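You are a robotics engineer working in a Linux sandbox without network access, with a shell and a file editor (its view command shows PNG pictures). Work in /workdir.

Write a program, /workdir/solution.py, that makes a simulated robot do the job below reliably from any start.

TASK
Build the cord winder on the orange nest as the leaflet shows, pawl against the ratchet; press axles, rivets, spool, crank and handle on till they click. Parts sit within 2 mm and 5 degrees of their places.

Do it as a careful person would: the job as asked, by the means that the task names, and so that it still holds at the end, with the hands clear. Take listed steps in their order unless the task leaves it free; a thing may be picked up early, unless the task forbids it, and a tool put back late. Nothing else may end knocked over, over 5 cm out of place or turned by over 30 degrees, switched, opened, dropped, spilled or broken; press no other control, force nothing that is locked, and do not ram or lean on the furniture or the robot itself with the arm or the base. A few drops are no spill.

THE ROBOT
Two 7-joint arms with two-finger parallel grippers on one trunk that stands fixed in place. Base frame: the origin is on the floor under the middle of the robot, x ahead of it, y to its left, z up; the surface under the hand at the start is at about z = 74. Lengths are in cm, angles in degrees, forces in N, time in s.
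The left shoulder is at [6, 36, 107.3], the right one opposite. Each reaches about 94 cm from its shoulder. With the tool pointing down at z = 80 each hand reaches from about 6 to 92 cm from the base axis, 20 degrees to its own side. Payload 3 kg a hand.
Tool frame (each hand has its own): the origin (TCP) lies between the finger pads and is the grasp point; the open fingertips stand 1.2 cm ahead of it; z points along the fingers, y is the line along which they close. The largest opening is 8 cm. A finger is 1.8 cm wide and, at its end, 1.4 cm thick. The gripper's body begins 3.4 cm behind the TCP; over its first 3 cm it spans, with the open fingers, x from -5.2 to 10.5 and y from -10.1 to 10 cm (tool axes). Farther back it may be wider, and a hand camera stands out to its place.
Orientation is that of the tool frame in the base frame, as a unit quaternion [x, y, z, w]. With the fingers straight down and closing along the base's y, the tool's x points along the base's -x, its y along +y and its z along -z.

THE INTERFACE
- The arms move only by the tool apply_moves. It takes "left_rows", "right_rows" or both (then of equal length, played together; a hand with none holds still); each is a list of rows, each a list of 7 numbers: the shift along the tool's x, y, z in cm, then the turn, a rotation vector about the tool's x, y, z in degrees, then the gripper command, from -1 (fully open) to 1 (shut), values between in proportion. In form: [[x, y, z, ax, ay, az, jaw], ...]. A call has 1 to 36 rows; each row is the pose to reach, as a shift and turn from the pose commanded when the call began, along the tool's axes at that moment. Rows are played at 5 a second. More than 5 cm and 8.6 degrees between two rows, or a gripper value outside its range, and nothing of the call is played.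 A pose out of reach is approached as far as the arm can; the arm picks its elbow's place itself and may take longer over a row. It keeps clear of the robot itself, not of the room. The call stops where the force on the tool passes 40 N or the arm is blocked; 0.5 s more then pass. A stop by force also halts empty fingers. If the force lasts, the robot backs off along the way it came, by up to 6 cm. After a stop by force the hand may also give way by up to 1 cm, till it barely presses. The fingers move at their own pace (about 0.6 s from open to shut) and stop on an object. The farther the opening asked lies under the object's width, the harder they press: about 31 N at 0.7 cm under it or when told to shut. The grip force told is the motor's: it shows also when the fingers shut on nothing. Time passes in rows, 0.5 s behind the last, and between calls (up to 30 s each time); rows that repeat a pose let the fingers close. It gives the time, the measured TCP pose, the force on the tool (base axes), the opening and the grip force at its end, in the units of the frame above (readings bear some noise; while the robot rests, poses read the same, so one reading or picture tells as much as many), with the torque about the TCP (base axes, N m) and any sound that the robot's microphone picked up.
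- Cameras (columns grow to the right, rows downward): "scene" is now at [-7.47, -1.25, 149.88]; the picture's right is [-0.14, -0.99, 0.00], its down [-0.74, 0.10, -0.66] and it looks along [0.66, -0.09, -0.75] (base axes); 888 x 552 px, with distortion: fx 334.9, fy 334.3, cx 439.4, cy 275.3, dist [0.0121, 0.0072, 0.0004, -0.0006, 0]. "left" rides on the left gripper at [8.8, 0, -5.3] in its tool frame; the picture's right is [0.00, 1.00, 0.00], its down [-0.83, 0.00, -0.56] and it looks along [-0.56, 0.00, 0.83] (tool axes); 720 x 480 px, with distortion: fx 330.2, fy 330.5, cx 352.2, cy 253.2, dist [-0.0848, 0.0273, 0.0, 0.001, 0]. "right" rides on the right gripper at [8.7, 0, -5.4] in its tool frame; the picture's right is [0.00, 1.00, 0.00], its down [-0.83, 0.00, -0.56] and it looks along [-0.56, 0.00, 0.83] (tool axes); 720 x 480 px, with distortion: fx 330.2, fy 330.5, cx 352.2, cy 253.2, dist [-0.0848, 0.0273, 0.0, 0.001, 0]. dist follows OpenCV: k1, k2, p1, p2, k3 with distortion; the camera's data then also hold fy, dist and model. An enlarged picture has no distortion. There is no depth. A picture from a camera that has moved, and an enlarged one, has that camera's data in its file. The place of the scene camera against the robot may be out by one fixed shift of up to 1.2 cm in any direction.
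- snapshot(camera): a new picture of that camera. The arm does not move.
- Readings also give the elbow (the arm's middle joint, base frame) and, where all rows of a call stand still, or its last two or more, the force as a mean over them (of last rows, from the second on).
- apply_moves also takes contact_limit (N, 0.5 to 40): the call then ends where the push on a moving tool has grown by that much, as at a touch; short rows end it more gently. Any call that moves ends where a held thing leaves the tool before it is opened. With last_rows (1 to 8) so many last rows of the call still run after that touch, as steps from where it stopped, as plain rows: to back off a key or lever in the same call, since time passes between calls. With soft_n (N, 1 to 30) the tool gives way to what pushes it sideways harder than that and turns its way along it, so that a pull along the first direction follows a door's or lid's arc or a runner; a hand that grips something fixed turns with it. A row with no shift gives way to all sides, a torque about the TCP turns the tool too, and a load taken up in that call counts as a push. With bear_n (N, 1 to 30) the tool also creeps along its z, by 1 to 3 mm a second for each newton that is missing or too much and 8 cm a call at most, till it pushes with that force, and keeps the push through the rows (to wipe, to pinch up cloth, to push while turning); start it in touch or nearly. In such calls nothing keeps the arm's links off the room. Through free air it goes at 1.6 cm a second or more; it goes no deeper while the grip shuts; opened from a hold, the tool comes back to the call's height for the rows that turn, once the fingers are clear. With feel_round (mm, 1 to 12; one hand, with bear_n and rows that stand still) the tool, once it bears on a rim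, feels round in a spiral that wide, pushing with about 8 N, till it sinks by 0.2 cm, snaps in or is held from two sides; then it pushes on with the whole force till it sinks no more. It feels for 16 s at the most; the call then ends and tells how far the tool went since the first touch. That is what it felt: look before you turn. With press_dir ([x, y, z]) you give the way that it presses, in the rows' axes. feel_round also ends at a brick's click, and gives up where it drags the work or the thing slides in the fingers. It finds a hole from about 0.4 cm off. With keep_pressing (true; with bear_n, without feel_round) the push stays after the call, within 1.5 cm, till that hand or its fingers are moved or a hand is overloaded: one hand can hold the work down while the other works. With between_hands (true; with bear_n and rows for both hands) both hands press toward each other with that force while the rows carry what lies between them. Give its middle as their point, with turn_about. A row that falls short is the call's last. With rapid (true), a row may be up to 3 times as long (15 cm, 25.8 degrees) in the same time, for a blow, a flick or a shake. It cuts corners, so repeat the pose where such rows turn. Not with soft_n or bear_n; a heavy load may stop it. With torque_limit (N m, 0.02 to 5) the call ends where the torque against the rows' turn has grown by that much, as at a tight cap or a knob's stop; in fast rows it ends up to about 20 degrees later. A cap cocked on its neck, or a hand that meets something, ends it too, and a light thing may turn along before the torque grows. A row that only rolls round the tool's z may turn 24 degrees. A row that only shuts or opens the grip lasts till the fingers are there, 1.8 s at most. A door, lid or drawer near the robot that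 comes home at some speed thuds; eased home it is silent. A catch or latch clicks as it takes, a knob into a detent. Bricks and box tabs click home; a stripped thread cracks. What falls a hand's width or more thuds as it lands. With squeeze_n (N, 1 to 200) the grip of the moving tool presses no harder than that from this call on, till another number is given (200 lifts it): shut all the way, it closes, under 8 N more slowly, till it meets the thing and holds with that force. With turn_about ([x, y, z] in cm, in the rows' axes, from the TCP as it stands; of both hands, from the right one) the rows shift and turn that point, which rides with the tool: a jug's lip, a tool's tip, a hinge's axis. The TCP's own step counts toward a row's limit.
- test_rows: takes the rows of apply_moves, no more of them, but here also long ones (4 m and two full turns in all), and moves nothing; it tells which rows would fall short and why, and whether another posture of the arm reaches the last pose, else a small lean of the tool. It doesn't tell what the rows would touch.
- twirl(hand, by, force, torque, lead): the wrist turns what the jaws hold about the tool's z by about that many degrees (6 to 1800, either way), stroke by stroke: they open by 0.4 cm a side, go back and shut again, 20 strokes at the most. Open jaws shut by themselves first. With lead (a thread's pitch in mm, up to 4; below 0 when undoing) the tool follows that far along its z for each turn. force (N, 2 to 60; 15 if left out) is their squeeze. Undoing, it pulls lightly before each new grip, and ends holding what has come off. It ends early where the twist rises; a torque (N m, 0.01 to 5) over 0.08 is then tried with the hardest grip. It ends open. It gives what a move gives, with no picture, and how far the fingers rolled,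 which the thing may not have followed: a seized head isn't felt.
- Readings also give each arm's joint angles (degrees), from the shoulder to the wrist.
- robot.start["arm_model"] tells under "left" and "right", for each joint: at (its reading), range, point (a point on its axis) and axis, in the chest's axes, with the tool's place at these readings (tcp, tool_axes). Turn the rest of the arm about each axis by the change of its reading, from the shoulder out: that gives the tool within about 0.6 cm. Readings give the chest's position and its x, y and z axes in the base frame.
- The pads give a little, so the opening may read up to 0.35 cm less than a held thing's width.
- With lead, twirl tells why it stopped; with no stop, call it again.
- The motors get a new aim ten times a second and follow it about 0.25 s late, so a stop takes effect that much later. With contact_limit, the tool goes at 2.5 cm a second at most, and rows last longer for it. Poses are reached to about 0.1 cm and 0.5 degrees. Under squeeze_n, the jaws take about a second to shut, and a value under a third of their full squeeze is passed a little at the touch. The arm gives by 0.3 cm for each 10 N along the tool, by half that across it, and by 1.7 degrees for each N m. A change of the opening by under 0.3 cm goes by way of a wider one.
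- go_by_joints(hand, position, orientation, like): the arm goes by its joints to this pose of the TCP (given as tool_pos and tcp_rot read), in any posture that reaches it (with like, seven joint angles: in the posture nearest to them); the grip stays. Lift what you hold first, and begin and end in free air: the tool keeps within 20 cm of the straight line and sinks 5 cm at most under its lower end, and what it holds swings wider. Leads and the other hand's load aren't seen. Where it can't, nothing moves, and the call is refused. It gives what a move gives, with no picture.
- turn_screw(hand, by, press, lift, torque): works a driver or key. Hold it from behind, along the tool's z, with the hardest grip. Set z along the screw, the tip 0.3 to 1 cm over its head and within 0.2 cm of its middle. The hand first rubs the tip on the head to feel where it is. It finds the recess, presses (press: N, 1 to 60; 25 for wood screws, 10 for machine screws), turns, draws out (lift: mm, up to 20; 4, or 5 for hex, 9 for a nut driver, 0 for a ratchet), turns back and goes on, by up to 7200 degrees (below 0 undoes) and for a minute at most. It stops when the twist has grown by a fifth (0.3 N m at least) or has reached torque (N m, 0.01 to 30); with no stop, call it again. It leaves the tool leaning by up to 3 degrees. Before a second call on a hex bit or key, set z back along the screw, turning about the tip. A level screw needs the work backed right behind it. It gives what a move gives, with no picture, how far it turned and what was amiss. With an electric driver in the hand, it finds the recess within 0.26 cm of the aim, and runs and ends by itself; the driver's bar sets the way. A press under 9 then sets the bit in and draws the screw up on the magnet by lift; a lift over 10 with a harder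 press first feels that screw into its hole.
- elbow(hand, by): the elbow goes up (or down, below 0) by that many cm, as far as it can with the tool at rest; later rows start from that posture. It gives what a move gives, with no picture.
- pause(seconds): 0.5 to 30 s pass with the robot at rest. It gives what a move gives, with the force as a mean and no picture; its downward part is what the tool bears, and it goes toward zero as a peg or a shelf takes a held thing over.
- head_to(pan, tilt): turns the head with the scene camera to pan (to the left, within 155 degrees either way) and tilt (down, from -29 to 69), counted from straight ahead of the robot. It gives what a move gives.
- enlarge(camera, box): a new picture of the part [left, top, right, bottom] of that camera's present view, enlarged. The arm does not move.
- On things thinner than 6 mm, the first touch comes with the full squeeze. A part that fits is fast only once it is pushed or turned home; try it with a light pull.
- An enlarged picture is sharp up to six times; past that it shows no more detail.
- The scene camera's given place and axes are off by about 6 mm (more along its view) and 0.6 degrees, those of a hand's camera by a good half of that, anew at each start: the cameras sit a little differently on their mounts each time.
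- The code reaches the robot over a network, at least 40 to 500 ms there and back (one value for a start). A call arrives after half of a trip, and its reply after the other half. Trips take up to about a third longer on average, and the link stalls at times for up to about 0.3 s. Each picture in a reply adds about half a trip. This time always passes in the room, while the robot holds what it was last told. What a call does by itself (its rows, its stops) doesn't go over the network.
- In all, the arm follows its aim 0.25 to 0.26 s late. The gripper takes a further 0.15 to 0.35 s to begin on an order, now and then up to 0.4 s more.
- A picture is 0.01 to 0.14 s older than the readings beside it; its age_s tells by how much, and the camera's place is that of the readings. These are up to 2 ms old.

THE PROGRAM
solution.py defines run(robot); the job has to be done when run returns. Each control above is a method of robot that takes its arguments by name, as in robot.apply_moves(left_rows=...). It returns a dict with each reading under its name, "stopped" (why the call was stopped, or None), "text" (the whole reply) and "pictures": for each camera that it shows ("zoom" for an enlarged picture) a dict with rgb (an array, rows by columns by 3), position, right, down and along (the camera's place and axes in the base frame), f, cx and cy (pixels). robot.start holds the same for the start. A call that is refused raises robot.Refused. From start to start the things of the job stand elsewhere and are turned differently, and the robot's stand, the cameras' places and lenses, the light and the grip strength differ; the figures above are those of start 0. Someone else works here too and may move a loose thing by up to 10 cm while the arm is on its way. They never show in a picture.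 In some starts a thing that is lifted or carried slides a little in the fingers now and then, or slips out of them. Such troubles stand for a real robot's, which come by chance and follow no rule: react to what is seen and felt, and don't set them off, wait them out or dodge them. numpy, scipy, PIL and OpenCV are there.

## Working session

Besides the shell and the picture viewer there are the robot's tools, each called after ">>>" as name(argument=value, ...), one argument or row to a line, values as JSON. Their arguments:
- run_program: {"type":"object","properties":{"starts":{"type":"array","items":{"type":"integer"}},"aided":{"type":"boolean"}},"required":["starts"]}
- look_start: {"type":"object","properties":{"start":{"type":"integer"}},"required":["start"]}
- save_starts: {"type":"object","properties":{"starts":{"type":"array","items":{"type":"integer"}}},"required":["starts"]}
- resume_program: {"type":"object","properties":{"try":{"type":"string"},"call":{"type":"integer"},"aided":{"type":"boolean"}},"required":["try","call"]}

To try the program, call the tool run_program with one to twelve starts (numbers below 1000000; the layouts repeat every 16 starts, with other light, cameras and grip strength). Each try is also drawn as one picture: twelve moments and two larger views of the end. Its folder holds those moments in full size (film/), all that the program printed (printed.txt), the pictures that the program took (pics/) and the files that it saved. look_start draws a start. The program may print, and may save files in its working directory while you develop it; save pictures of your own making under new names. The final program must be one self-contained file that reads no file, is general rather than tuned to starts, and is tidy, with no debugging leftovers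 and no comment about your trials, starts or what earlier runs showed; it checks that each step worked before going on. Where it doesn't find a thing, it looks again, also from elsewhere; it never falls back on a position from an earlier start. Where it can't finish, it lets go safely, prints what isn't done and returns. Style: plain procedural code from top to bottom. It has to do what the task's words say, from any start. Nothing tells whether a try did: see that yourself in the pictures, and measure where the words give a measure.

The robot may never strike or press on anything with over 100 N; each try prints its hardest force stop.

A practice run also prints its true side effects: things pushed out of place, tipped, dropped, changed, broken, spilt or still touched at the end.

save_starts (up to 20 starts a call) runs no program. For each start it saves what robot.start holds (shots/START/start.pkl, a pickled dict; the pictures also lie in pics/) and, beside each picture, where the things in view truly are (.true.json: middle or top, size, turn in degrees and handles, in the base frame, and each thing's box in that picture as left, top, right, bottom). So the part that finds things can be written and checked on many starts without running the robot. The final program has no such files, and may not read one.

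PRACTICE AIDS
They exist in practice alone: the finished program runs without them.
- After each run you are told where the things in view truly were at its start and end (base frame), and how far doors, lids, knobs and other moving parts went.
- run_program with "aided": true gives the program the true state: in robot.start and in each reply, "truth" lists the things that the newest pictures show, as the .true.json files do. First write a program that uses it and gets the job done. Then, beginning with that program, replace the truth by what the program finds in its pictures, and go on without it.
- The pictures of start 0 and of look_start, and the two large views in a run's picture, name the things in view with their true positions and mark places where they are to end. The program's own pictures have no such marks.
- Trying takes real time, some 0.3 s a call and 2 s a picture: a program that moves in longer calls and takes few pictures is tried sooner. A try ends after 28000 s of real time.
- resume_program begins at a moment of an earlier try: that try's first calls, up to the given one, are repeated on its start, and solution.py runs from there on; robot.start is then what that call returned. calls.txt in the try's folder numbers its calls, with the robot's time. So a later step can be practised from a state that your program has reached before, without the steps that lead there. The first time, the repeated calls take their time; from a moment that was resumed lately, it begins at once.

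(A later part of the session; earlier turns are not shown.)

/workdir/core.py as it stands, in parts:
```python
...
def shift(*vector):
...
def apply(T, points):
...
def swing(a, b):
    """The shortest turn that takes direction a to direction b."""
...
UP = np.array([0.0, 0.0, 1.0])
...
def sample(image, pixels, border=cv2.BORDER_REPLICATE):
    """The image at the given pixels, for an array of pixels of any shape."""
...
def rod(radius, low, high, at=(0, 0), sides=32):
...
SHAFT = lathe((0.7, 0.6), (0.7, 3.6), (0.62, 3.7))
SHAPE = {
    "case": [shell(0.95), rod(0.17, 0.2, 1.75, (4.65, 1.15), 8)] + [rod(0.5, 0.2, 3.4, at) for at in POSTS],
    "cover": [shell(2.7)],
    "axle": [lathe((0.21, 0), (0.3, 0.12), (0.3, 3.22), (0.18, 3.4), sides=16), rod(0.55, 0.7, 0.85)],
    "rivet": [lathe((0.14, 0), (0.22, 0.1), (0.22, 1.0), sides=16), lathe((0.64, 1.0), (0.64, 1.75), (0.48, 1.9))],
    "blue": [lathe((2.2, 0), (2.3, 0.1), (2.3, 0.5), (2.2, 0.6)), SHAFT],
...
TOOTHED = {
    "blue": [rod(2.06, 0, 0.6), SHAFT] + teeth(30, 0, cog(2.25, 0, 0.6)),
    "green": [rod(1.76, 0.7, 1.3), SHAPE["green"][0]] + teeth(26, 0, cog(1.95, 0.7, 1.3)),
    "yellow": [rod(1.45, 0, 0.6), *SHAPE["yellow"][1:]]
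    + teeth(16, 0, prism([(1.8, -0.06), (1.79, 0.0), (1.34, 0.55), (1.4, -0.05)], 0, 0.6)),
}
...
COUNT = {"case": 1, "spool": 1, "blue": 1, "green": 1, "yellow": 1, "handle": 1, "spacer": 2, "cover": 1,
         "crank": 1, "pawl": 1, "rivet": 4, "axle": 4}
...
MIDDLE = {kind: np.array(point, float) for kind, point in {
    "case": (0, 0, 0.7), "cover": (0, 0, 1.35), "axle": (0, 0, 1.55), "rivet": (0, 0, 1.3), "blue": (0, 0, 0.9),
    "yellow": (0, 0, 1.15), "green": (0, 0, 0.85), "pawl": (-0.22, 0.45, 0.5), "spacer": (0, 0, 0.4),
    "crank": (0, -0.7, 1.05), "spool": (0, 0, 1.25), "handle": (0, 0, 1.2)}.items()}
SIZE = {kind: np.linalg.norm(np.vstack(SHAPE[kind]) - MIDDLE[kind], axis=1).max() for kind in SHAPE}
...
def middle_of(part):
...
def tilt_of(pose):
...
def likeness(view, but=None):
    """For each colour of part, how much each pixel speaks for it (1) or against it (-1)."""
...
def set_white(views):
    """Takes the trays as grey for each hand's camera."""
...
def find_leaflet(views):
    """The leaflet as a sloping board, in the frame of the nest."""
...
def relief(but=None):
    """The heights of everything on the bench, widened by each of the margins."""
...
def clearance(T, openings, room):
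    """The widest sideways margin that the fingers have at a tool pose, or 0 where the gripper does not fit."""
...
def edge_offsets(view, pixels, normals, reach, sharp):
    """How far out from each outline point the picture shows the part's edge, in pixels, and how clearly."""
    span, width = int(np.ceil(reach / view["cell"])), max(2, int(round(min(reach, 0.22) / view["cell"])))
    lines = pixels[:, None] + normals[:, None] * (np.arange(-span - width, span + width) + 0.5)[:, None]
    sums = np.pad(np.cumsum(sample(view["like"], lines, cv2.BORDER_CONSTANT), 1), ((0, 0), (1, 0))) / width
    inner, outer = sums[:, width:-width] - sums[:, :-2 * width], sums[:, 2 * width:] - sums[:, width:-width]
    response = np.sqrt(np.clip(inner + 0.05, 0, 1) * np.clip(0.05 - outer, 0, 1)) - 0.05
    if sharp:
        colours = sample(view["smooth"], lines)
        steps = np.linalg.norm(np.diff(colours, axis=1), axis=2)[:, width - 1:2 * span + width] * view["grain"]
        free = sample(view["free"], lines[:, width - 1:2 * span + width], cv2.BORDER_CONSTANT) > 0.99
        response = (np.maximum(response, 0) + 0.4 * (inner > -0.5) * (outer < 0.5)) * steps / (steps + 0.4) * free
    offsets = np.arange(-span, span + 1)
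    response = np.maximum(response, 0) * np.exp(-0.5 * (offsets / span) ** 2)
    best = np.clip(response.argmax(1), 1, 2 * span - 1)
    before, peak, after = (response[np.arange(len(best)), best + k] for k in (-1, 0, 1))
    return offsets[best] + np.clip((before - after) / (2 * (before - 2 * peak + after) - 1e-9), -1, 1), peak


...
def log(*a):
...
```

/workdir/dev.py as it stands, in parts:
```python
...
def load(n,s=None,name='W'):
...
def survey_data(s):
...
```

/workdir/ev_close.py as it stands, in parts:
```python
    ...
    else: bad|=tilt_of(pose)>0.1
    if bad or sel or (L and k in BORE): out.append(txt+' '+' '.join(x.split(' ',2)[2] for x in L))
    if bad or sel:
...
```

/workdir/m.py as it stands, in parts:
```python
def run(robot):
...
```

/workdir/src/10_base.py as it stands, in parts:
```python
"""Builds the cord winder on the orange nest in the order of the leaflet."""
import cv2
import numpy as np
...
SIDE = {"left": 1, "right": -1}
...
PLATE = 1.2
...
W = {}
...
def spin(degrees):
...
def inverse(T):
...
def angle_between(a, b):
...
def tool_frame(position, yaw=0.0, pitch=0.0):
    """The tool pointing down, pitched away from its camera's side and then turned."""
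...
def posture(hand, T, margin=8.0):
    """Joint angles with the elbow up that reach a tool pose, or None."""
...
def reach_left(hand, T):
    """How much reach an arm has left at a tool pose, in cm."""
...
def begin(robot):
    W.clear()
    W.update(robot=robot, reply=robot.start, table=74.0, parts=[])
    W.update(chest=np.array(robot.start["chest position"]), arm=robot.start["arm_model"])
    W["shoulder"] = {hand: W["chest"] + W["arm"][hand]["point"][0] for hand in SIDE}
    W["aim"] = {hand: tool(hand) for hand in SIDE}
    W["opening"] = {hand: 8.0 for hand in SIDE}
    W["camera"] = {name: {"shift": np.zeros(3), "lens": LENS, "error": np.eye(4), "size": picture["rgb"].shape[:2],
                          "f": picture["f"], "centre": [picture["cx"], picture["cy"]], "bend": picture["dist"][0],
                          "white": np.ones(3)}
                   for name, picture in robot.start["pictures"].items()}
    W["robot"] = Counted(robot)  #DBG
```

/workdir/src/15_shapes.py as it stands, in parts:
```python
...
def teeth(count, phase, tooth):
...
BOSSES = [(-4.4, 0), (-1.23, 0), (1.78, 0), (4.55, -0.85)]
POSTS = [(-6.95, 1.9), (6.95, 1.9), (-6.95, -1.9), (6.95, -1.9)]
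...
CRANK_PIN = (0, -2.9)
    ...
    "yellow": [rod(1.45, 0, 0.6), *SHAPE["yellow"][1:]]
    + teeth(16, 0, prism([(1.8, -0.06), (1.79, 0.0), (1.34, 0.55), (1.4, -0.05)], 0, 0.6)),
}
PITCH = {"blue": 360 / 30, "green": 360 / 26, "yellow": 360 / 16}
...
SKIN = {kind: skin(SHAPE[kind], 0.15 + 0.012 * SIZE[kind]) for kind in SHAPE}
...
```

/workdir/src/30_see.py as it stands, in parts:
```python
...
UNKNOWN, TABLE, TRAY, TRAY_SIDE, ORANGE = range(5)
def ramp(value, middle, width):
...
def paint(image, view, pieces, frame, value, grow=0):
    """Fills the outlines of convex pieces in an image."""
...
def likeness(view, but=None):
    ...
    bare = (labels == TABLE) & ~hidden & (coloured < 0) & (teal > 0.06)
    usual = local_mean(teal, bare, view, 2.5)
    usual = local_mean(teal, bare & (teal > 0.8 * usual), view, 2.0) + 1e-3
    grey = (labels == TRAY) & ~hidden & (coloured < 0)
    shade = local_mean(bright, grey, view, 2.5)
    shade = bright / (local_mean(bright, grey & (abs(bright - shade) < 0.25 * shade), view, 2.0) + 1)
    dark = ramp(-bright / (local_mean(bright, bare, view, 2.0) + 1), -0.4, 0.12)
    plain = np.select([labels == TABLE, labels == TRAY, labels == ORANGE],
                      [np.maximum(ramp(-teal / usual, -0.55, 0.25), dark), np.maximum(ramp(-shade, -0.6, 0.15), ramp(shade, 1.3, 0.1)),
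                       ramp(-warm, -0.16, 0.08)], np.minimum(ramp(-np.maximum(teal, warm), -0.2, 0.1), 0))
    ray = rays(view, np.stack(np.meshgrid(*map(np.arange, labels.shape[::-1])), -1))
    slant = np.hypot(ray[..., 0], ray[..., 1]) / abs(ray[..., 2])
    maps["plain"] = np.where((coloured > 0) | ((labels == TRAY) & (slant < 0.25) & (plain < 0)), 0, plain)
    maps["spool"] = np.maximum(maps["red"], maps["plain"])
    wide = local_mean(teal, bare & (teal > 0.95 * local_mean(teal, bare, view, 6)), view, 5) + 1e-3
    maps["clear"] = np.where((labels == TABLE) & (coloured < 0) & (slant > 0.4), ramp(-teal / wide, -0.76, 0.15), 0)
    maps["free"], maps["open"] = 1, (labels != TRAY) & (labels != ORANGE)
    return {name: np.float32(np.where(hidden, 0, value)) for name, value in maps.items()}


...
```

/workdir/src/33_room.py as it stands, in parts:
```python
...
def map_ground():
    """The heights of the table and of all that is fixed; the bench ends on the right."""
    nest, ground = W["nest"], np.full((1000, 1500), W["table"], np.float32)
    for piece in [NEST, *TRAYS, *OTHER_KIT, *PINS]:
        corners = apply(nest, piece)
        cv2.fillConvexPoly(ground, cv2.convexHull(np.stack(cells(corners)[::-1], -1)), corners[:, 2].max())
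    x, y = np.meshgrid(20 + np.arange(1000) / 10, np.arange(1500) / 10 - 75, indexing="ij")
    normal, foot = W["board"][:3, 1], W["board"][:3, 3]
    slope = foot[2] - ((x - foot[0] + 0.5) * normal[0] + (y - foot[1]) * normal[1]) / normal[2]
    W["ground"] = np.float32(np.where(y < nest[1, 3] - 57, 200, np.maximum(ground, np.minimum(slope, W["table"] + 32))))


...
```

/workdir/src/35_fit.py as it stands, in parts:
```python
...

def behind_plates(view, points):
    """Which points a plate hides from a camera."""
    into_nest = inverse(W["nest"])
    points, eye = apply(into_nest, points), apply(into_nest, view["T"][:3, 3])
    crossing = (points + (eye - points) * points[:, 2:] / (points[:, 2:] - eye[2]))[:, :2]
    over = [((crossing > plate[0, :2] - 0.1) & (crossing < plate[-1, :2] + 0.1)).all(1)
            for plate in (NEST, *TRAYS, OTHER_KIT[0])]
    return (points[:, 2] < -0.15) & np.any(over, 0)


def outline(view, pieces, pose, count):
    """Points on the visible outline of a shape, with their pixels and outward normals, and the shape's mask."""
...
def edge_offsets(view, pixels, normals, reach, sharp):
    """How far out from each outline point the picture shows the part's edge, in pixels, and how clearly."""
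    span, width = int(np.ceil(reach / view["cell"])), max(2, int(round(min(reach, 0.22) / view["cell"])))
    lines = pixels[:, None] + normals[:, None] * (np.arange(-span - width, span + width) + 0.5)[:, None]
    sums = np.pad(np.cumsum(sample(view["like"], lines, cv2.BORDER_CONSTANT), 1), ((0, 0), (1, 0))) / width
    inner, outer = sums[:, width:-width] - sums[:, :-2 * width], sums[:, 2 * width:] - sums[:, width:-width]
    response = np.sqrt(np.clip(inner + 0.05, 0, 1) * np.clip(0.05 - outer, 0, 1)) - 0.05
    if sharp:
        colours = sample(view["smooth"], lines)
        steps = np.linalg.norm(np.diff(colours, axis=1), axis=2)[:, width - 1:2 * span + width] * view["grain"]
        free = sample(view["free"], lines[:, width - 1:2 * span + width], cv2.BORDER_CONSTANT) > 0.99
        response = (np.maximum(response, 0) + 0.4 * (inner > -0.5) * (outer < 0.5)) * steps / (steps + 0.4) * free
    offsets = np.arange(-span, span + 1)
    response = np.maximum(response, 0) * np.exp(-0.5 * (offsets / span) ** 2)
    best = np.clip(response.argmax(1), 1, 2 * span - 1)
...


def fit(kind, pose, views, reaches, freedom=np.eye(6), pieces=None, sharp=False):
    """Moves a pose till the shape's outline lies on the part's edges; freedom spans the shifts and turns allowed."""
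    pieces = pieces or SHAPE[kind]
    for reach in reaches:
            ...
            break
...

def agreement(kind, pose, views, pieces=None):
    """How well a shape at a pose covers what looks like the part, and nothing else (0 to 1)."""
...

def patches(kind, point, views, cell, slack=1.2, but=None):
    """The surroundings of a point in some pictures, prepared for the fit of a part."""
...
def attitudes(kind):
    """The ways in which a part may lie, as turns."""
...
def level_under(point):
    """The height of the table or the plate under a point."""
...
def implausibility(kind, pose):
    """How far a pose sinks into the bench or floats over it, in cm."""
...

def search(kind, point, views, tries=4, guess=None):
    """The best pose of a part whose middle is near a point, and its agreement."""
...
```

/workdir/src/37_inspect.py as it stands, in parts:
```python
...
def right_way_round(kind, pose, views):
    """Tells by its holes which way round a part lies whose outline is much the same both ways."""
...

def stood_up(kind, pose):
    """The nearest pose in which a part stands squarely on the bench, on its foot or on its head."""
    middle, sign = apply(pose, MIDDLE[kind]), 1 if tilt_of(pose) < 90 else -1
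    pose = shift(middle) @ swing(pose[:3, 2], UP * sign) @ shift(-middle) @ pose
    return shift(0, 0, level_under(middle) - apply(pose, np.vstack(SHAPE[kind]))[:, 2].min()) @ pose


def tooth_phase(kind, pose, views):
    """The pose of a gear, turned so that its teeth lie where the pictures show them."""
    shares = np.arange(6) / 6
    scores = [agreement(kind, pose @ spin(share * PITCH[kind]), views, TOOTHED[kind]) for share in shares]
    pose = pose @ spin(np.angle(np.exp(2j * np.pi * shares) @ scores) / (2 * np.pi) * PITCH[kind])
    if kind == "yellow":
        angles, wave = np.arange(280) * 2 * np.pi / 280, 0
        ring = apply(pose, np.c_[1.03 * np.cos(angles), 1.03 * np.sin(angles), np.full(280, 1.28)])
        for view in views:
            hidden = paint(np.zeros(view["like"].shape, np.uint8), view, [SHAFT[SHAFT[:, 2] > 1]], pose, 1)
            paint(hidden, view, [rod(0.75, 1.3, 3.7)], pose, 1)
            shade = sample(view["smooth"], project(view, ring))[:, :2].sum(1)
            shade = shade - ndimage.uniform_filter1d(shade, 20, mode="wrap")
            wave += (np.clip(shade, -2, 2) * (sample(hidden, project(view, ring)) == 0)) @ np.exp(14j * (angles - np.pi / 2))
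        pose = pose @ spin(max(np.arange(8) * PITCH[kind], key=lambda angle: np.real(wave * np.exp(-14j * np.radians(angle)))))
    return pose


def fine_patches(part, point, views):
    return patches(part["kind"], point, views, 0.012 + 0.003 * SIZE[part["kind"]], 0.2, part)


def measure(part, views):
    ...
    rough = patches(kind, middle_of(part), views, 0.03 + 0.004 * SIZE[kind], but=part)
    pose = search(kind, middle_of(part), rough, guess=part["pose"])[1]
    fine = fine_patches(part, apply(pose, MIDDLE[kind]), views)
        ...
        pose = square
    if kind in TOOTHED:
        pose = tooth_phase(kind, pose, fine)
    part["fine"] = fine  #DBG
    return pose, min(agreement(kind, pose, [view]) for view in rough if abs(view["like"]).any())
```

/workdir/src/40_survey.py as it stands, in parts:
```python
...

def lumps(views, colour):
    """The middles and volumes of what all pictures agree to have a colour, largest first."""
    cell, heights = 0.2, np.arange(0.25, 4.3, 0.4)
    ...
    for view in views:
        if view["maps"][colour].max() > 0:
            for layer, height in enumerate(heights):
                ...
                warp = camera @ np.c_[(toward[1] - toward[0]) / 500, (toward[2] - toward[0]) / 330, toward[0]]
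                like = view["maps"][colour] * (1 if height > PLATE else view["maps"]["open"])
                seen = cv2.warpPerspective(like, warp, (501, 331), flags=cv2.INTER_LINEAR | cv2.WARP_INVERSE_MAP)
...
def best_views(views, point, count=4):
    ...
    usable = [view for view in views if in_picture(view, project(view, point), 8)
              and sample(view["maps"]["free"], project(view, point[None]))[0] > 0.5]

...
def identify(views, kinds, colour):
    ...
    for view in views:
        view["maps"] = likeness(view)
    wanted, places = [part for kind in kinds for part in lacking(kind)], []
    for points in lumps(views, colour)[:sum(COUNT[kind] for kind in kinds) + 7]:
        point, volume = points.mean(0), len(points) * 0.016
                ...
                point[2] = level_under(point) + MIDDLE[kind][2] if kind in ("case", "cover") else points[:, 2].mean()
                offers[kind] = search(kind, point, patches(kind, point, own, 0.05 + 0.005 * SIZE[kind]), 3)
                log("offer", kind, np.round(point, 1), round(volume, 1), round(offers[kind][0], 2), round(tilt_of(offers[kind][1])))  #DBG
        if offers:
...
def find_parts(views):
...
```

```bash
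cd /workdir && /usr/bin/time -v python3 ev_survey.py 3 3 2>&1 | grep -E "Maximum res|User time|^3 " | cut -c1-60; python3 - <<'E'
p='src/40_survey.py'; s=open(p).read()
s=s.replace('''        view["maps"] = likeness(view)
''','''        maps = likeness(view)
        view.update(like=np.int8(100 * maps[colour]), free=np.uint8(maps["free"]), open=np.uint8(maps["open"]))
''')
s=s.replace('view["maps"][colour].max()','view["like"].max()').replace('''like = view["maps"][colour] * (1 if height > PLATE else view["maps"]["open"])''','''like = view["like"] * np.float32(0.01) * (1 if height > PLATE else view["open"])''')
s=s.replace('view["maps"]["free"]','view["free"]').replace("def lumps(views, colour):","def lumps(views):").replace("lumps(views, colour)[","lumps(views)[")
s=s.replace("agree to have a colour","agree to be like a part").replace("The middles and volumes of what","The points of each lump that")
open(p,'w').write(s)
p='src/10_base.py'; s=open(p).read()
s=s.replace("    W.clear()\n","    cv2.setNumThreads(1)\n    W.clear()\n")
open(p,'w').write(s)
p='src/33_room.py'; s=open(p).read()
s=s.replace('''x, y = np.meshgrid(20 + np.arange(1000) / 10, np.arange(1500) / 10 - 75, indexing="ij")''','''x, y = 20 + np.arange(1000)[:, None] / 10, np.arange(1500) / 10 - 75''')
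open(p,'w').write(s)
E
python3 build.py m.py; cat > t.py <<'E'
from dev import *
import resource,cProfile,pstats
cv2.setNumThreads(1)
print(resource.getrusage(0).ru_maxrss/1e3)
core.log=lambda *a:None
V=survey_data(3); W['table']=W['nest'][2,3]-PLATE; W['parts']=[{'kind':k,'pose':None} for k in COUNT for _ in range(COUNT[k])]
set_white(V); find_leaflet(V); map_ground()
cProfile.run('find_parts(V)','pics/prof'); print(resource.getrusage(0).ru_maxrss/1e3)
pstats.Stats('pics/prof').sort_stats('cumtime').print_stats(16)
E
python3 t.py | grep -v "^$" | cut -c1-120
```

```text
114.26
249.0
Mon Dec 21 21:20:00 2026    pics/prof
         7122339 function calls (7121331 primitive calls) in 42.007 seconds
   Ordered by: cumulative time
   List reduced from 233 to 16 due to restriction <16>
   ncalls  tottime  percall  cumtime  percall filename:lineno(function)
        1    0.000    0.000   42.007   42.007 {built-in method builtins.exec}
        1    0.000    0.000   42.007   42.007 <string>:1(<module>)
        1    0.001    0.001   42.007   42.007 /workdir/core.py:1199(find_parts)
        8    0.119    0.015   42.006    5.251 /workdir/core.py:1155(identify)
       56    0.044    0.001   19.907    0.355 /workdir/core.py:956(search)
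      352    4.077    0.012   15.648    0.044 /workdir/core.py:660(likeness)
      705    0.806    0.001   12.347    0.018 /workdir/core.py:872(fit)
     2743    1.011    0.000    6.322    0.002 /workdir/core.py:898(agreement)
     7656    1.859    0.000    6.186    0.001 /workdir/core.py:829(outline)
    17236    1.933    0.000    6.000    0.000 /workdir/core.py:599(paint)
        8    1.801    0.225    5.266    0.658 /workdir/core.py:1109(lumps)
       56    0.021    0.000    4.655    0.083 /workdir/core.py:912(patches)
      352    0.124    0.000    4.381    0.012 /workdir/core.py:626(backdrop)
     7656    1.339    0.000    3.593    0.000 /workdir/core.py:853(edge_offsets)
    18628    1.627    0.000    3.275    0.000 /workdir/core.py:819(behind_plates)
     1375    2.926    0.002    2.926    0.002 {warpPerspective}
```

```bash
cd /workdir && wc -l src/*.py | tail -1; python3 ev_close.py 18,16 18,19 16,20 16,24
```

```text
 1207 total
16 spool s0.91 t0 [0.    0.005] 1; green s0.82 t0/0 e0.15 dy0.2 ; yellow s0.86 t23/22 e0.08 dy-2.1 ; handle s0.87 t0 [0.    0.036] 0; spacer s0.57 t54/0 e0.23 ; crank s0.85 t90 ; pawl s0.47 t0/0 e0.07 dy0.1 ; axle s0.59 t0/0 e0.05 
19 spool s0.84 t49 [0.    0.005] 48; yellow s0.90 t29/30 e0.02 dy-1.7 ; handle s0.88 t0 [0.    0.043] 0; spacer s0.55 t0/0 e0.05 ; spacer s0.54 t49/0 e0.25 ; pawl s0.47 t0/0 e0.10 dy1.1 ; axle s0.54 t0/0 e0.09 ; axle s0.49 t0/0 e0.06 
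20 spool s0.92 t0 [0.007 0.   ] 179; blue s0.89 t16/15 e0.10 dy2.0 ; yellow s0.88 t30/32 e0.06 dy-27.7 ; handle s0.71 t0 [0.094 0.   ] 173; cover s0.00 t0/0 e0.10 dy0.6 [np.float64(0.296), np.float64(0.018)]; rivet s0.00 t179/180 e1.56 ; axle s0.51 t94/96 e0.09 
24 spool s0.90 t0 [0.    0.002] 1; blue s0.89 t0/0 e0.16 dy-0.4 ; green s0.80 t0/0 e0.17 dy-0.8 ; yellow s0.90 t0/0 e0.09 dy-24.1 ; handle s0.89 t0 [0.    0.013] 0; crank s0.49 t15 ; pawl s0.49 t180/0 e0.19 dy-116.4 ; axle s0.55 t0/0 e0.09 ; axle s0.53 t0/0 e0.07 
```

View /workdir/pics/a.png

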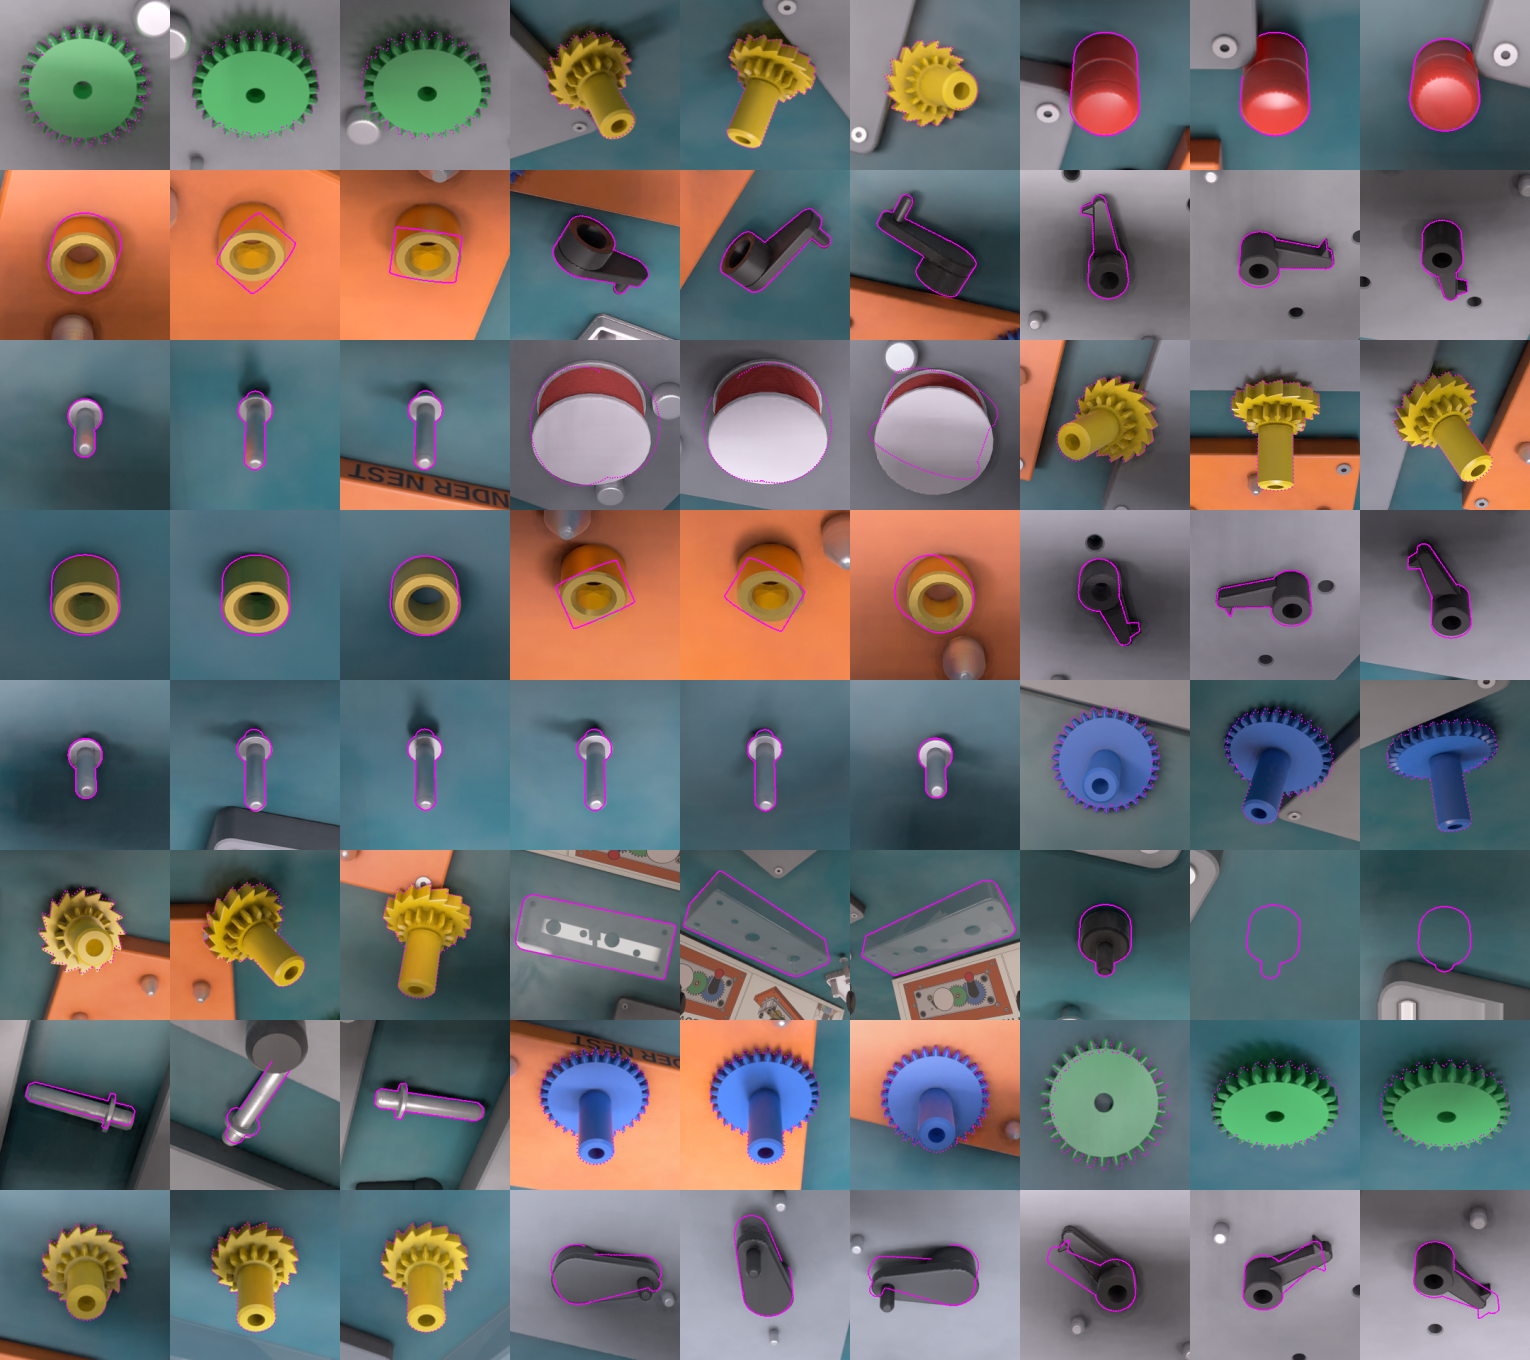

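```bash
cd /workdir && python3 - <<'E'
p='src/35_fit.py'; s=open(p).read()
s=s.replace('''        response = (np.maximum(response, 0) + 0.4 * (inner > -0.5) * (outer < 0.5)) * steps / (steps + 0.4) * free
''','''        response = (0.6 * np.maximum(response, 0) + 0.4 + 0.1 * (inner - outer)) * steps / (steps + 0.4) * free
''')
s=s.replace('''def patches(''','''def crispness(kind, pose, views):
    """How much of a shape's outline lies on sharp edges in the pictures (0 to 1)."""
    total, count = 0, 1e-9
    for view in views:
        _, pixels, normals, _ = outline(view, TOOTHED.get(kind, SHAPE[kind]) if kind == "" else SHAPE[kind], pose, 200)
        if len(pixels):
            lines = pixels[:, None] + normals[:, None] * np.arange(-4.5, 5)[:, None] * max(1, 0.02 / view["cell"])
            steps = np.linalg.norm(np.diff(sample(view["smooth"], lines), axis=1), axis=2)
            steps = np.maximum(steps[:, 3:6].max(1) - 0.7 * np.minimum(steps[:, 0], steps[:, -1]), 0)
            free = sample(view["free"], lines, cv2.BORDER_CONSTANT).min(1) > 0.99
            total, count = total + (steps ** 2 / (steps ** 2 + 0.15 ** 2))[free].sum(), count + free.sum()
    return total / count


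def merit(kind, pose, views):
    return (agreement(kind, pose, views) + crispness(kind, pose, views)) / 2 - 0.3 * max(implausibility(kind, pose) - 0.1, 0)


def patches('''.replace('TOOTHED.get(kind, SHAPE[kind]) if kind == "" else SHAPE[kind]','SHAPE[kind]'))
a=s.index("def search(")
s=s[:a]+'''def stood_up(kind, pose):
    """The nearest pose in which a part stands squarely on the bench, on its foot or on its head."""
    middle, sign = apply(pose, MIDDLE[kind]), 1 if tilt_of(pose) < 90 else -1
    pose = shift(middle) @ swing(pose[:3, 2], UP * sign) @ shift(-middle) @ pose
    return shift(0, 0, level_under(middle) - apply(pose, np.vstack(SHAPE[kind]))[:, 2].min()) @ pose


def search(kind, point, views, tries=3, guess=None):
    """The likely poses of a part whose middle is near a point: one that stands upright, and some others."""
    def best(poses, count):
        return sorted(poses, key=lambda pose: -merit(kind, pose, views))[:count]

    poses = [shift(point) @ attitude @ shift(-MIDDLE[kind]) for attitude in attitudes(kind)]
    poses.sort(key=lambda pose: -agreement(kind, pose, views))
    standing = [stood_up(kind, pose) for pose in poses if tilt_of(pose) < 1][:2 * tries]
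    standing = best([fit(kind, fit(kind, pose, views, (0.8, 0.5), FLAT), views, (0.3, 0.2), FLAT, True) for pose in standing], 1)
    if kind in ("case", "cover"):
        return standing
    poses = best([fit(kind, pose, views, (0.7, 0.4), LEVEL) for pose in poses[:3 * tries]], tries) + [guess] * (guess is not None)
    return standing + [fit(kind, fit(kind, pose, views, (0.5, 0.3)), views, (0.3, 0.2, 0.15), sharp=True) for pose in poses]


def likeliest(kind, poses, views):
    """The merit and the pose of the best of some poses, of which the first stands upright."""
    merits = [merit(kind, pose, views) + 0.05 * (k == 0) for k, pose in enumerate(poses)]
    log("merits", kind, [(round(tilt_of(pose)), round(float(m), 2)) for pose, m in zip(poses, merits)])  #DBG
    return max(merits), poses[np.argmax(merits)]
'''
s=s.replace("freedom=np.eye(6), pieces=None, sharp=False):","freedom=np.eye(6), sharp=False, pieces=None):")
s=s.replace('''def behind_plates''','''FLAT = np.eye(6)[[0, 1, 5]]
LEVEL = np.eye(6)[[0, 1, 2, 5]]


def behind_plates''')
open(p,'w').write(s)

p='src/37_inspect.py'; s=open(p).read()
a=s.index("def stood_up"); b=s.index("def tooth_phase"); s=s[:a]+s[b:]
a=s.index("    pose = search(kind, middle_of"); b=s.index("    if kind in TOOTHED:")
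s=s[:a]+'''    poses = search(kind, middle_of(part), rough, 4, part["pose"])
    fine = fine_patches(part, apply(likeliest(kind, poses, rough)[1], MIDDLE[kind]), views)
    poses += [stood_up(kind, pose) for pose in poses if tilt_of(pose) > 165][:1]
    poses = [fit(kind, pose, fine, (0.15, 0.1, 0.07, 0.05), FLAT if tilt_of(pose) % 179.999 < 0.002 else np.eye(6), True)
             for pose in poses]
    pose = right_way_round(kind, likeliest(kind, poses, fine)[1], fine)
'''+s[b:]
s=s.replace('''    return pose, min(agreement(kind, pose, [view]) for view in rough if abs(view["like"]).any())''','''    return pose, min(merit(kind, pose, [view]) for view in fine if abs(view["like"]).mean() > 0.2)''')
s=s.replace('''            hidden = paint(np.zeros(view["like"].shape, np.uint8), view, [SHAFT[SHAFT[:, 2] > 1]], pose, 1)
            paint(hidden, view, [rod(0.75, 1.3, 3.7)], pose, 1)
''','''            hidden = paint(np.zeros(view["like"].shape, np.uint8), view, [rod(0.75, 1.3, 3.7)], pose, 1)
''')
open(p,'w').write(s)
p='src/40_survey.py'; s=open(p).read()
s=s.replace('''                offers[kind] = search(kind, point, patches(kind, point, own, 0.05 + 0.005 * SIZE[kind]), 3)
''','''                near = patches(kind, point, own, 0.05 + 0.005 * SIZE[kind])
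                offers[kind] = likeliest(kind, search(kind, point, near), near)
''')
open(p,'w').write(s)
p='src/30_see.py'; s=open(p).read()
s=s.replace("ramp(-shade, -0.6, 0.15)","ramp(-shade, -0.67, 0.2)")
s=s.replace('''    maps["spool"] = np.maximum(maps["red"], maps["plain"])
''','''    maps["spool"] = np.maximum(maps["red"], np.where(labels == TRAY, np.maximum(ramp(shade, 1.15, 0.2), -0.2), maps["plain"]))
    maps["yellow"] = np.where(labels == ORANGE, np.maximum(maps["yellow"], ramp(lemon, 0.26, 0.08) * 0.5), maps["yellow"])
''')
open(p,'w').write(s)
E
sed -i 's/txt+. .+. .\.join(x.split(. .,2)\[2\] for x in L))/txt+" "+" ".join(x.split(" ",2)[2] for x in L[1:]))/; s/if bad or sel or (L and k in BORE)/if bad or sel/' ev_close.py; python3 build.py core; python3 ev_close.py 18,16 18,19 16,20 16,24 | tr ';' '\n'
```

```text
16 yellow s0.85 t23/22 e0.08 dy-2.1 [(0, 0.58), (23, 0.86), (23, 0.86), (23, 0.86), (23, 0.86), (23, 0.86)]
 crank s0.85 t90 [(0, 0.67), (90, 0.9), (90, 0.9), (18, 0.65), (16, 0.67), (90, 0.9)]
19 spool s0.86 t1 [(0, 0.83), (1, 0.89), (179, 0.89), (26, 0.55), (50, 0.57), (24, 0.56), (180, 0.78)] [0.    0.004] 1
 crank s0.86 t2 [(0, 0.86), (2, 0.89), (2, 0.89), (9, 0.74), (9, 0.4), (2, 0.89)]
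 pawl s0.54 t0/0 e0.10 dy1.2 [(0, 0.68), (3, 0.66), (3, 0.66), (84, 0.54), (87, 0.53), (3, 0.66)]
20 spool s0.91 t1 [(0, 0.92), (179, 0.93), (1, 0.93), (1, 0.93), (94, 0.38), (179, 0.93), (180, 0.86)] [0.    0.006] 1
 blue s0.75 t16/15 e0.10 dy1.9 [(0, 0.71), (16, 0.81), (16, 0.82), (118, 0.54), (16, 0.81), (16, 0.81)]
 yellow s0.77 t30/32 e0.06 dy-27.4 [(0, 0.49), (30, 0.85), (30, 0.85), (124, 0.45), (25, 0.63), (30, 0.84)]
 rivet s0.01 t0/180 e0.88 [(0, 0.34), (108, 0.29), (107, 0.29), (106, 0.28), (86, 0.2), (176, 0.25), (180, 0.31)]
24 spool s0.92 t2 [(0, 0.86), (2, 0.93), (178, 0.93), (1, 0.92), (85, 0.38), (178, 0.93), (180, 0.81)] [0.002 0.   ] 178
 blue s0.83 t0/0 e0.15 dy-0.4 [(0, 0.9), (1, 0.86), (19, 0.62), (32, 0.54), (17, 0.64), (1, 0.86)]
 green s0.64 t0/0 e0.17 dy-0.5 [(0, 0.78), (1, 0.73), (179, 0.62), (5, 0.68), (7, 0.67), (1, 0.73), (180, 0.55)]
 yellow s0.86 t0/0 e0.09 dy-24.1 [(0, 0.92), (1, 0.86), (110, 0.51), (113, 0.54), (104, 0.47), (1, 0.87)]
 cover s0.85 t0/0 e0.15 dy-0.1 [(0, 0.9)] [np.float64(0.239), np.float64(0.016)]
 crank s0.55 t0 [(0, 0.78), (80, 0.5), (8, 0.57), (6, 0.56), (17, 0.65), (33, 0.38)]
```

```bash
cd /workdir && python3 - <<'E'
p='src/15_shapes.py'; s=open(p).read()
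s=s.replace("+ teeth(16, 0, prism","+ teeth(16, -2, prism")
open(p,'w').write(s)
p='src/37_inspect.py'; s=open(p).read()
s=s.replace('''FLAT if tilt_of(pose) % 179.999 < 0.002 else np.eye(6), True)
             for pose in poses]''','''LEVEL if abs(pose[2, 2]) > 0.999999 else np.eye(6), True)
             for pose in poses]''')
open(p,'w').write(s)
E
cat > src/50_grips.py <<'E'


# ---------------------------------------------------------------- ways to hold a part

# Where the pads can bear on each part: the place of an upright line, the width there, the line's ends, the yaws.
ANY = range(0, 360, 15)
SECTIONS = {
    "case": [((x, 0), 5.8, 0, 0.95, (0, 180)) for x in (-3, 0, 3)] + [(at, 1.0, 1.2, 3.3, ANY) for at in POSTS],
    "cover": [((x, 0), 5.8, 0, 2.7, (0, 180)) for x in (-6, -3, 0, 3, 6)],
    "axle": [((0, 0), 0.6, 0.9, 3.25, ANY), ((0, 0), 1.1, 0.7, 0.85, ANY)],
    "rivet": [((0, 0), 1.28, 1.0, 1.75, ANY), ((0, 0), 0.44, 0.1, 1.0, ANY)],
    "blue": [((0, 0), 1.4, 0.6, 3.6, ANY), ((0, 0), 4.76, 0.15, 0.45, ANY)],
    "yellow": [((0, 0), 1.4, 1.3, 3.6, ANY), ((0, 0), 3.56, 0.15, 0.45, ANY)],
    "green": [((0, 0), 4.18, 0.75, 1.25, ANY), ((0, 0), 2.08, 0.05, 0.7, ANY)],
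    "pawl": [((0, 0), 1.3, 0, 1.3, ANY)],
    "spacer": [((0, 0), 1.2, 0, 0.8, ANY)],
    "crank": [((0, 0), 2.16, 0, 1.6, ANY), ((0, -1.25), 4.66, 1.1, 1.6, (0, 180)), (CRANK_PIN, 0.56, 1.9, 2.6, ANY)],
    "spool": [((0, 0), 4.4, 0, 2.5, ANY)],
    "handle": [((0, 0), 1.8, 0, 2.2, ANY)],
}
TURN_STEP = {"blue": PITCH["blue"], "green": PITCH["green"], "yellow": 180, "case": 360, "cover": 360, "pawl": 360, "crank": 360}
TOPPLES_AT = {"axle": 0, "rivet": 0, "spacer": 40, "crank": 30, "pawl": 20, "handle": 20, "case": 20, "cover": 20}
MARGIN_COST = {0.8: 0, 0.4: 0.1, 0.2: 0.5, 0.1: 1.5, 0: np.inf}


def inside_pad(x, z):
    """How far points lie within the outline of a pad."""
    return 0.45 - np.hypot(np.maximum(abs(x) - 0.45, 0), np.maximum(abs(z - 0.15) - 0.6, 0))


def grips_of(kind):
    """The ways to hold a part; "G" is the pose of the tool in the frame of the part."""
    if ("grips", kind) not in W:
        grips = W["grips", kind] = []
        for at, width, low, high, yaws in SECTIONS[kind]:
            axis = np.outer(np.linspace(low, high, 20), UP)
            for lean in range(-180, 180, 15) if SIZE[kind] < 5 else range(-45, 46, 15):
                for depth in (0.75,) if lean % 180 == 0 else (0.3, 0.75, 0.95):
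                    for height in np.arange(low - 0.9, high + 0.9, 0.1 if lean % 90 == 0 else 0.2):
                        G = tool_frame([0, 0, height], 0, lean) @ shift(0, 0, -depth)
                        x, _, z = apply(inverse(G), axis).T
                        length = np.clip(inside_pad(x, z) / 0.4, 0, 1).mean() * (high - low)
                        if length > min(0.25, 0.8 * (high - low)):
                            cost = 0.5 / min(length, 1.5) + 0.15 * np.hypot(*(at - MIDDLE[kind][:2])) + 0.05 * abs(z.mean() - 0.3)
                            grips += [{"G": shift(*at, 0) @ spin(yaw) @ G, "width": width, "cost": cost, "firm": length > 0.3,
                                       "at": np.r_[at, 0]} for yaw in yaws]
    return W["grips", kind]


def fits_hand(kind, grip):
    """Whether only the pads touch the part in a grip."""
    if "fits" not in grip:
        x, y, z = apply(inverse(grip["G"]), SKIN[kind]).T
        beyond = abs(y) - grip["width"] / 2
        pads = (inside_pad(x, np.maximum(z, 0)) > -0.13) & (beyond > 0.04 + 0.26 * (z < -1)) & (beyond < 3)
        grip["fits"] = not pads.any() and z.min() > -3.1
    return grip["fits"]


def lean_cost(T):
    return (angle_between(T[:3, 2], -UP) / 40) ** 2


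def pose_cost(hand, T, openings, room, bound=np.inf):
    """What speaks against a tool pose at the bench: little room, a long reach, a wrist wound far round."""
    spare = reach_left(hand, T)
    if spare < 1 or (T[1, 3] - W["nest"][1, 3]) * SIDE[hand] < -20:
        return np.inf
    cost = MARGIN_COST[clearance(T, openings, room)] + 0.8 / spare
    if cost >= bound or T[2, 2] > -0.99 and not clearance(T @ shift(0, 0, -2), openings, room):
        return np.inf
    joints = posture(hand, T)
    if joints is None or reach_left(hand, shift(0, 0, 5) @ T) < 0.5:
        return np.inf
    return cost + 0.3 * (abs(joints[6] - 20) / 150) ** 2


def pick_options(part, hand, room):
    """The grips in which a hand can take a part up, the best first, as (cost, grip, opening on the way in)."""
    kind, queue = part["kind"], []
    for index, grip in enumerate(grips_of(kind)):
        T = part["pose"] @ grip["G"]
        if T[2, 2] < -0.66 and abs(T[2, 1]) < 0.6 and T[2, 3] > W["table"] + 0.9:
            queue.append((grip["cost"] + lean_cost(T), index, None))
    heapq.heapify(queue)
    while queue:
        cost, index, opening = heapq.heappop(queue)
        grip = grips_of(kind)[index]
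        if opening:
            yield cost, grip, opening
            continue
        T = part["pose"] @ grip["G"]
        for gap, extra_cost in ((1.4, 0), (0.6, 0.4)):
            opening = min(grip["width"] + gap, 8)
            more = pose_cost(hand, T, (grip["width"], opening), room)
            if more < np.inf and fits_hand(kind, grip):
                heapq.heappush(queue, (cost + more + extra_cost, index, opening))
            if more < 0.4:
                break


def seat_option(hand, kind, grip, seat, room, known):
    """The cost and the tool pose of the best way to bring a part to its seat in a grip."""
    best = np.inf, None
    if grip["firm"] and grip["G"][2, 2] < -0.66:
        for angle in np.arange(0, 359, TURN_STEP.get(kind, 15)):
            T = seat @ spin(angle) @ grip["G"]
            key = hand, grip["width"], (np.round(T, 2) + 0).tobytes()
            if key not in known:
                known[key] = pose_cost(hand, T, (grip["width"], grip["width"] + 0.7), room) + 1.5 * lean_cost(T)
            best = min(best, (known[key], T), key=lambda entry: entry[0])
    return best


def plan_direct(part, seat, room):
    """The best way to take a part straight to its seat, as (hand, grip, opening), or None."""
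    best, known = (4.5, None), {}
    for hand in SIDE:
        for cost, grip, opening in pick_options(part, hand, room):
            if cost >= best[0]:
                break
            if cost + 1.5 * lean_cost(grip["G"]) < best[0]:
                total = cost + seat_option(hand, part["kind"], grip, seat, room, known)[0]
                best = min(best, (total, (hand, grip, opening)), key=lambda entry: entry[0])
    return best
E
sed -i 's/^import cv2$/import heapq\n\nimport cv2/' src/10_base.py
python3 build.py core; python3 ev_close.py 18,16 18,19 16,20 16,24 | tr ';' '\n' | cut -c1-60
cat >> src/15_shapes.py <<'E'
E
cat > t.py <<'E'
from dev import *
import sys
core.log=lambda *a:None
SE={"case":[(0,0,0)],"axle":[(*b,.25) for b in BOSSES],"blue":[(*BOSSES[0],1.1)],"yellow":[(*BOSSES[2],1.1)],"pawl":[(*BOSSES[3],1.1)],"green":[(*BOSSES[1],1.1)],"spacer":[(*BOSSES[1],2.4),(*BOSSES[3],2.4)],"cover":[(0,0,.95)],"rivet":[(*p,2.65) for p in sorted(POSTS)],"crank":[(*BOSSES[0],3.7)],"spool":[(*BOSSES[2],3.7)],"handle":[(-4.4,-2.9,5.3)]}
for s in sys.argv[1:]:
    W.clear(); W.update(pickle.load(open(f'pics/M{s}.pkl','rb'))); map_ground()
    for p in W['parts']:
        if np.all(abs(apply(inverse(W['nest']),middle_of(p))[:2])<[10,4.8]): p['pose']=shift(-22,0,-1.2)@p['pose']
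    for k in SE:
        for p,at in zip(sorted([p for p in W['parts'] if p['kind']==k],key=lambda p:-middle_of(p)[1]),SE[k]):
            t=time.time(); seat=W['nest']@shift(at); room=relief(p); c,plan=plan_direct(p,seat,room)
            if plan:
                h,g,o=plan; T=p['pose']@g['G']; c2,T2=seat_option(h,k,g,seat,room,{})
                print(s,k,h,'%.2f'%c,'w',g['width'],round(o,2),'tip %.2f'%apply(g['G'],[0,0,1.2])[2],'lean %.0f %.0f'%(angle_between(T[:3,2],-UP),angle_between(T2[:3,2],-UP)),'j7 %.0f %.0f'%(posture(h,T)[6],posture(h,T2)[6]),'%.1fs'%(time.time()-t))
            else: print(s,k,'NONE',middle_of(p).round(),round(tilt_of(p['pose'])),'%.1fs'%(time.time()-t))
            p['pose']=seat
E
python3 t.py 0 4
```

```text
16 crank s0.85 t90 [(0, 0.66), (90, 0.9), (90, 0.9), (18, 0.
19 pawl s0.57 t0/0 e0.12 dy1.3 [(0, 0.71), (3, 0.66), (3, 0.
20 blue s0.75 t16/15 e0.10 dy1.9 [(0, 0.71), (16, 0.81), (16
 rivet s0.01 t0/180 e0.97 [(0, 0.36), (108, 0.29), (107, 0.2
24 green s0.63 t0/0 e0.16 dy-0.5 [(0, 0.78), (1, 0.73), (179
Still running in the background as job /tmp/bash_jobs.1000/98f135e67c1a (pid 9652).
```

```bash
cd /workdir && cat /tmp/bash_jobs.1000/98f135e67c1a/stdout | tail -20; kill -- -$(cat /tmp/bash_jobs.1000/98f135e67c1a/pid); timeout 100 python3 - <<'E'
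from dev import *
for k in SECTIONS:
    t=time.time(); print(k,len(grips_of(k)),round(time.time()-t,1),end='; ')
E
```

```text
16 crank s0.85 t90 [(0, 0.66), (90, 0.9), (90, 0.9), (18, 0.
19 pawl s0.57 t0/0 e0.12 dy1.3 [(0, 0.71), (3, 0.66), (3, 0.
20 blue s0.75 t16/15 e0.10 dy1.9 [(0, 0.71), (16, 0.81), (16
 rivet s0.01 t0/180 e0.97 [(0, 0.36), (108, 0.29), (107, 0.2
24 green s0.63 t0/0 e0.16 dy-0.5 [(0, 0.78), (1, 0.73), (179
case 31818 3.2; cover 3810 0.7; axle 39600 3.9; rivet 31272 3.1; blue 45984 4.2; yellow 39648 4.9; green 26616 3.7; pawl 20136 2.4; spacer 15192 1.5; crank 38536 4.1; spool 31848 3.3; handle 28680 2.8; 
```

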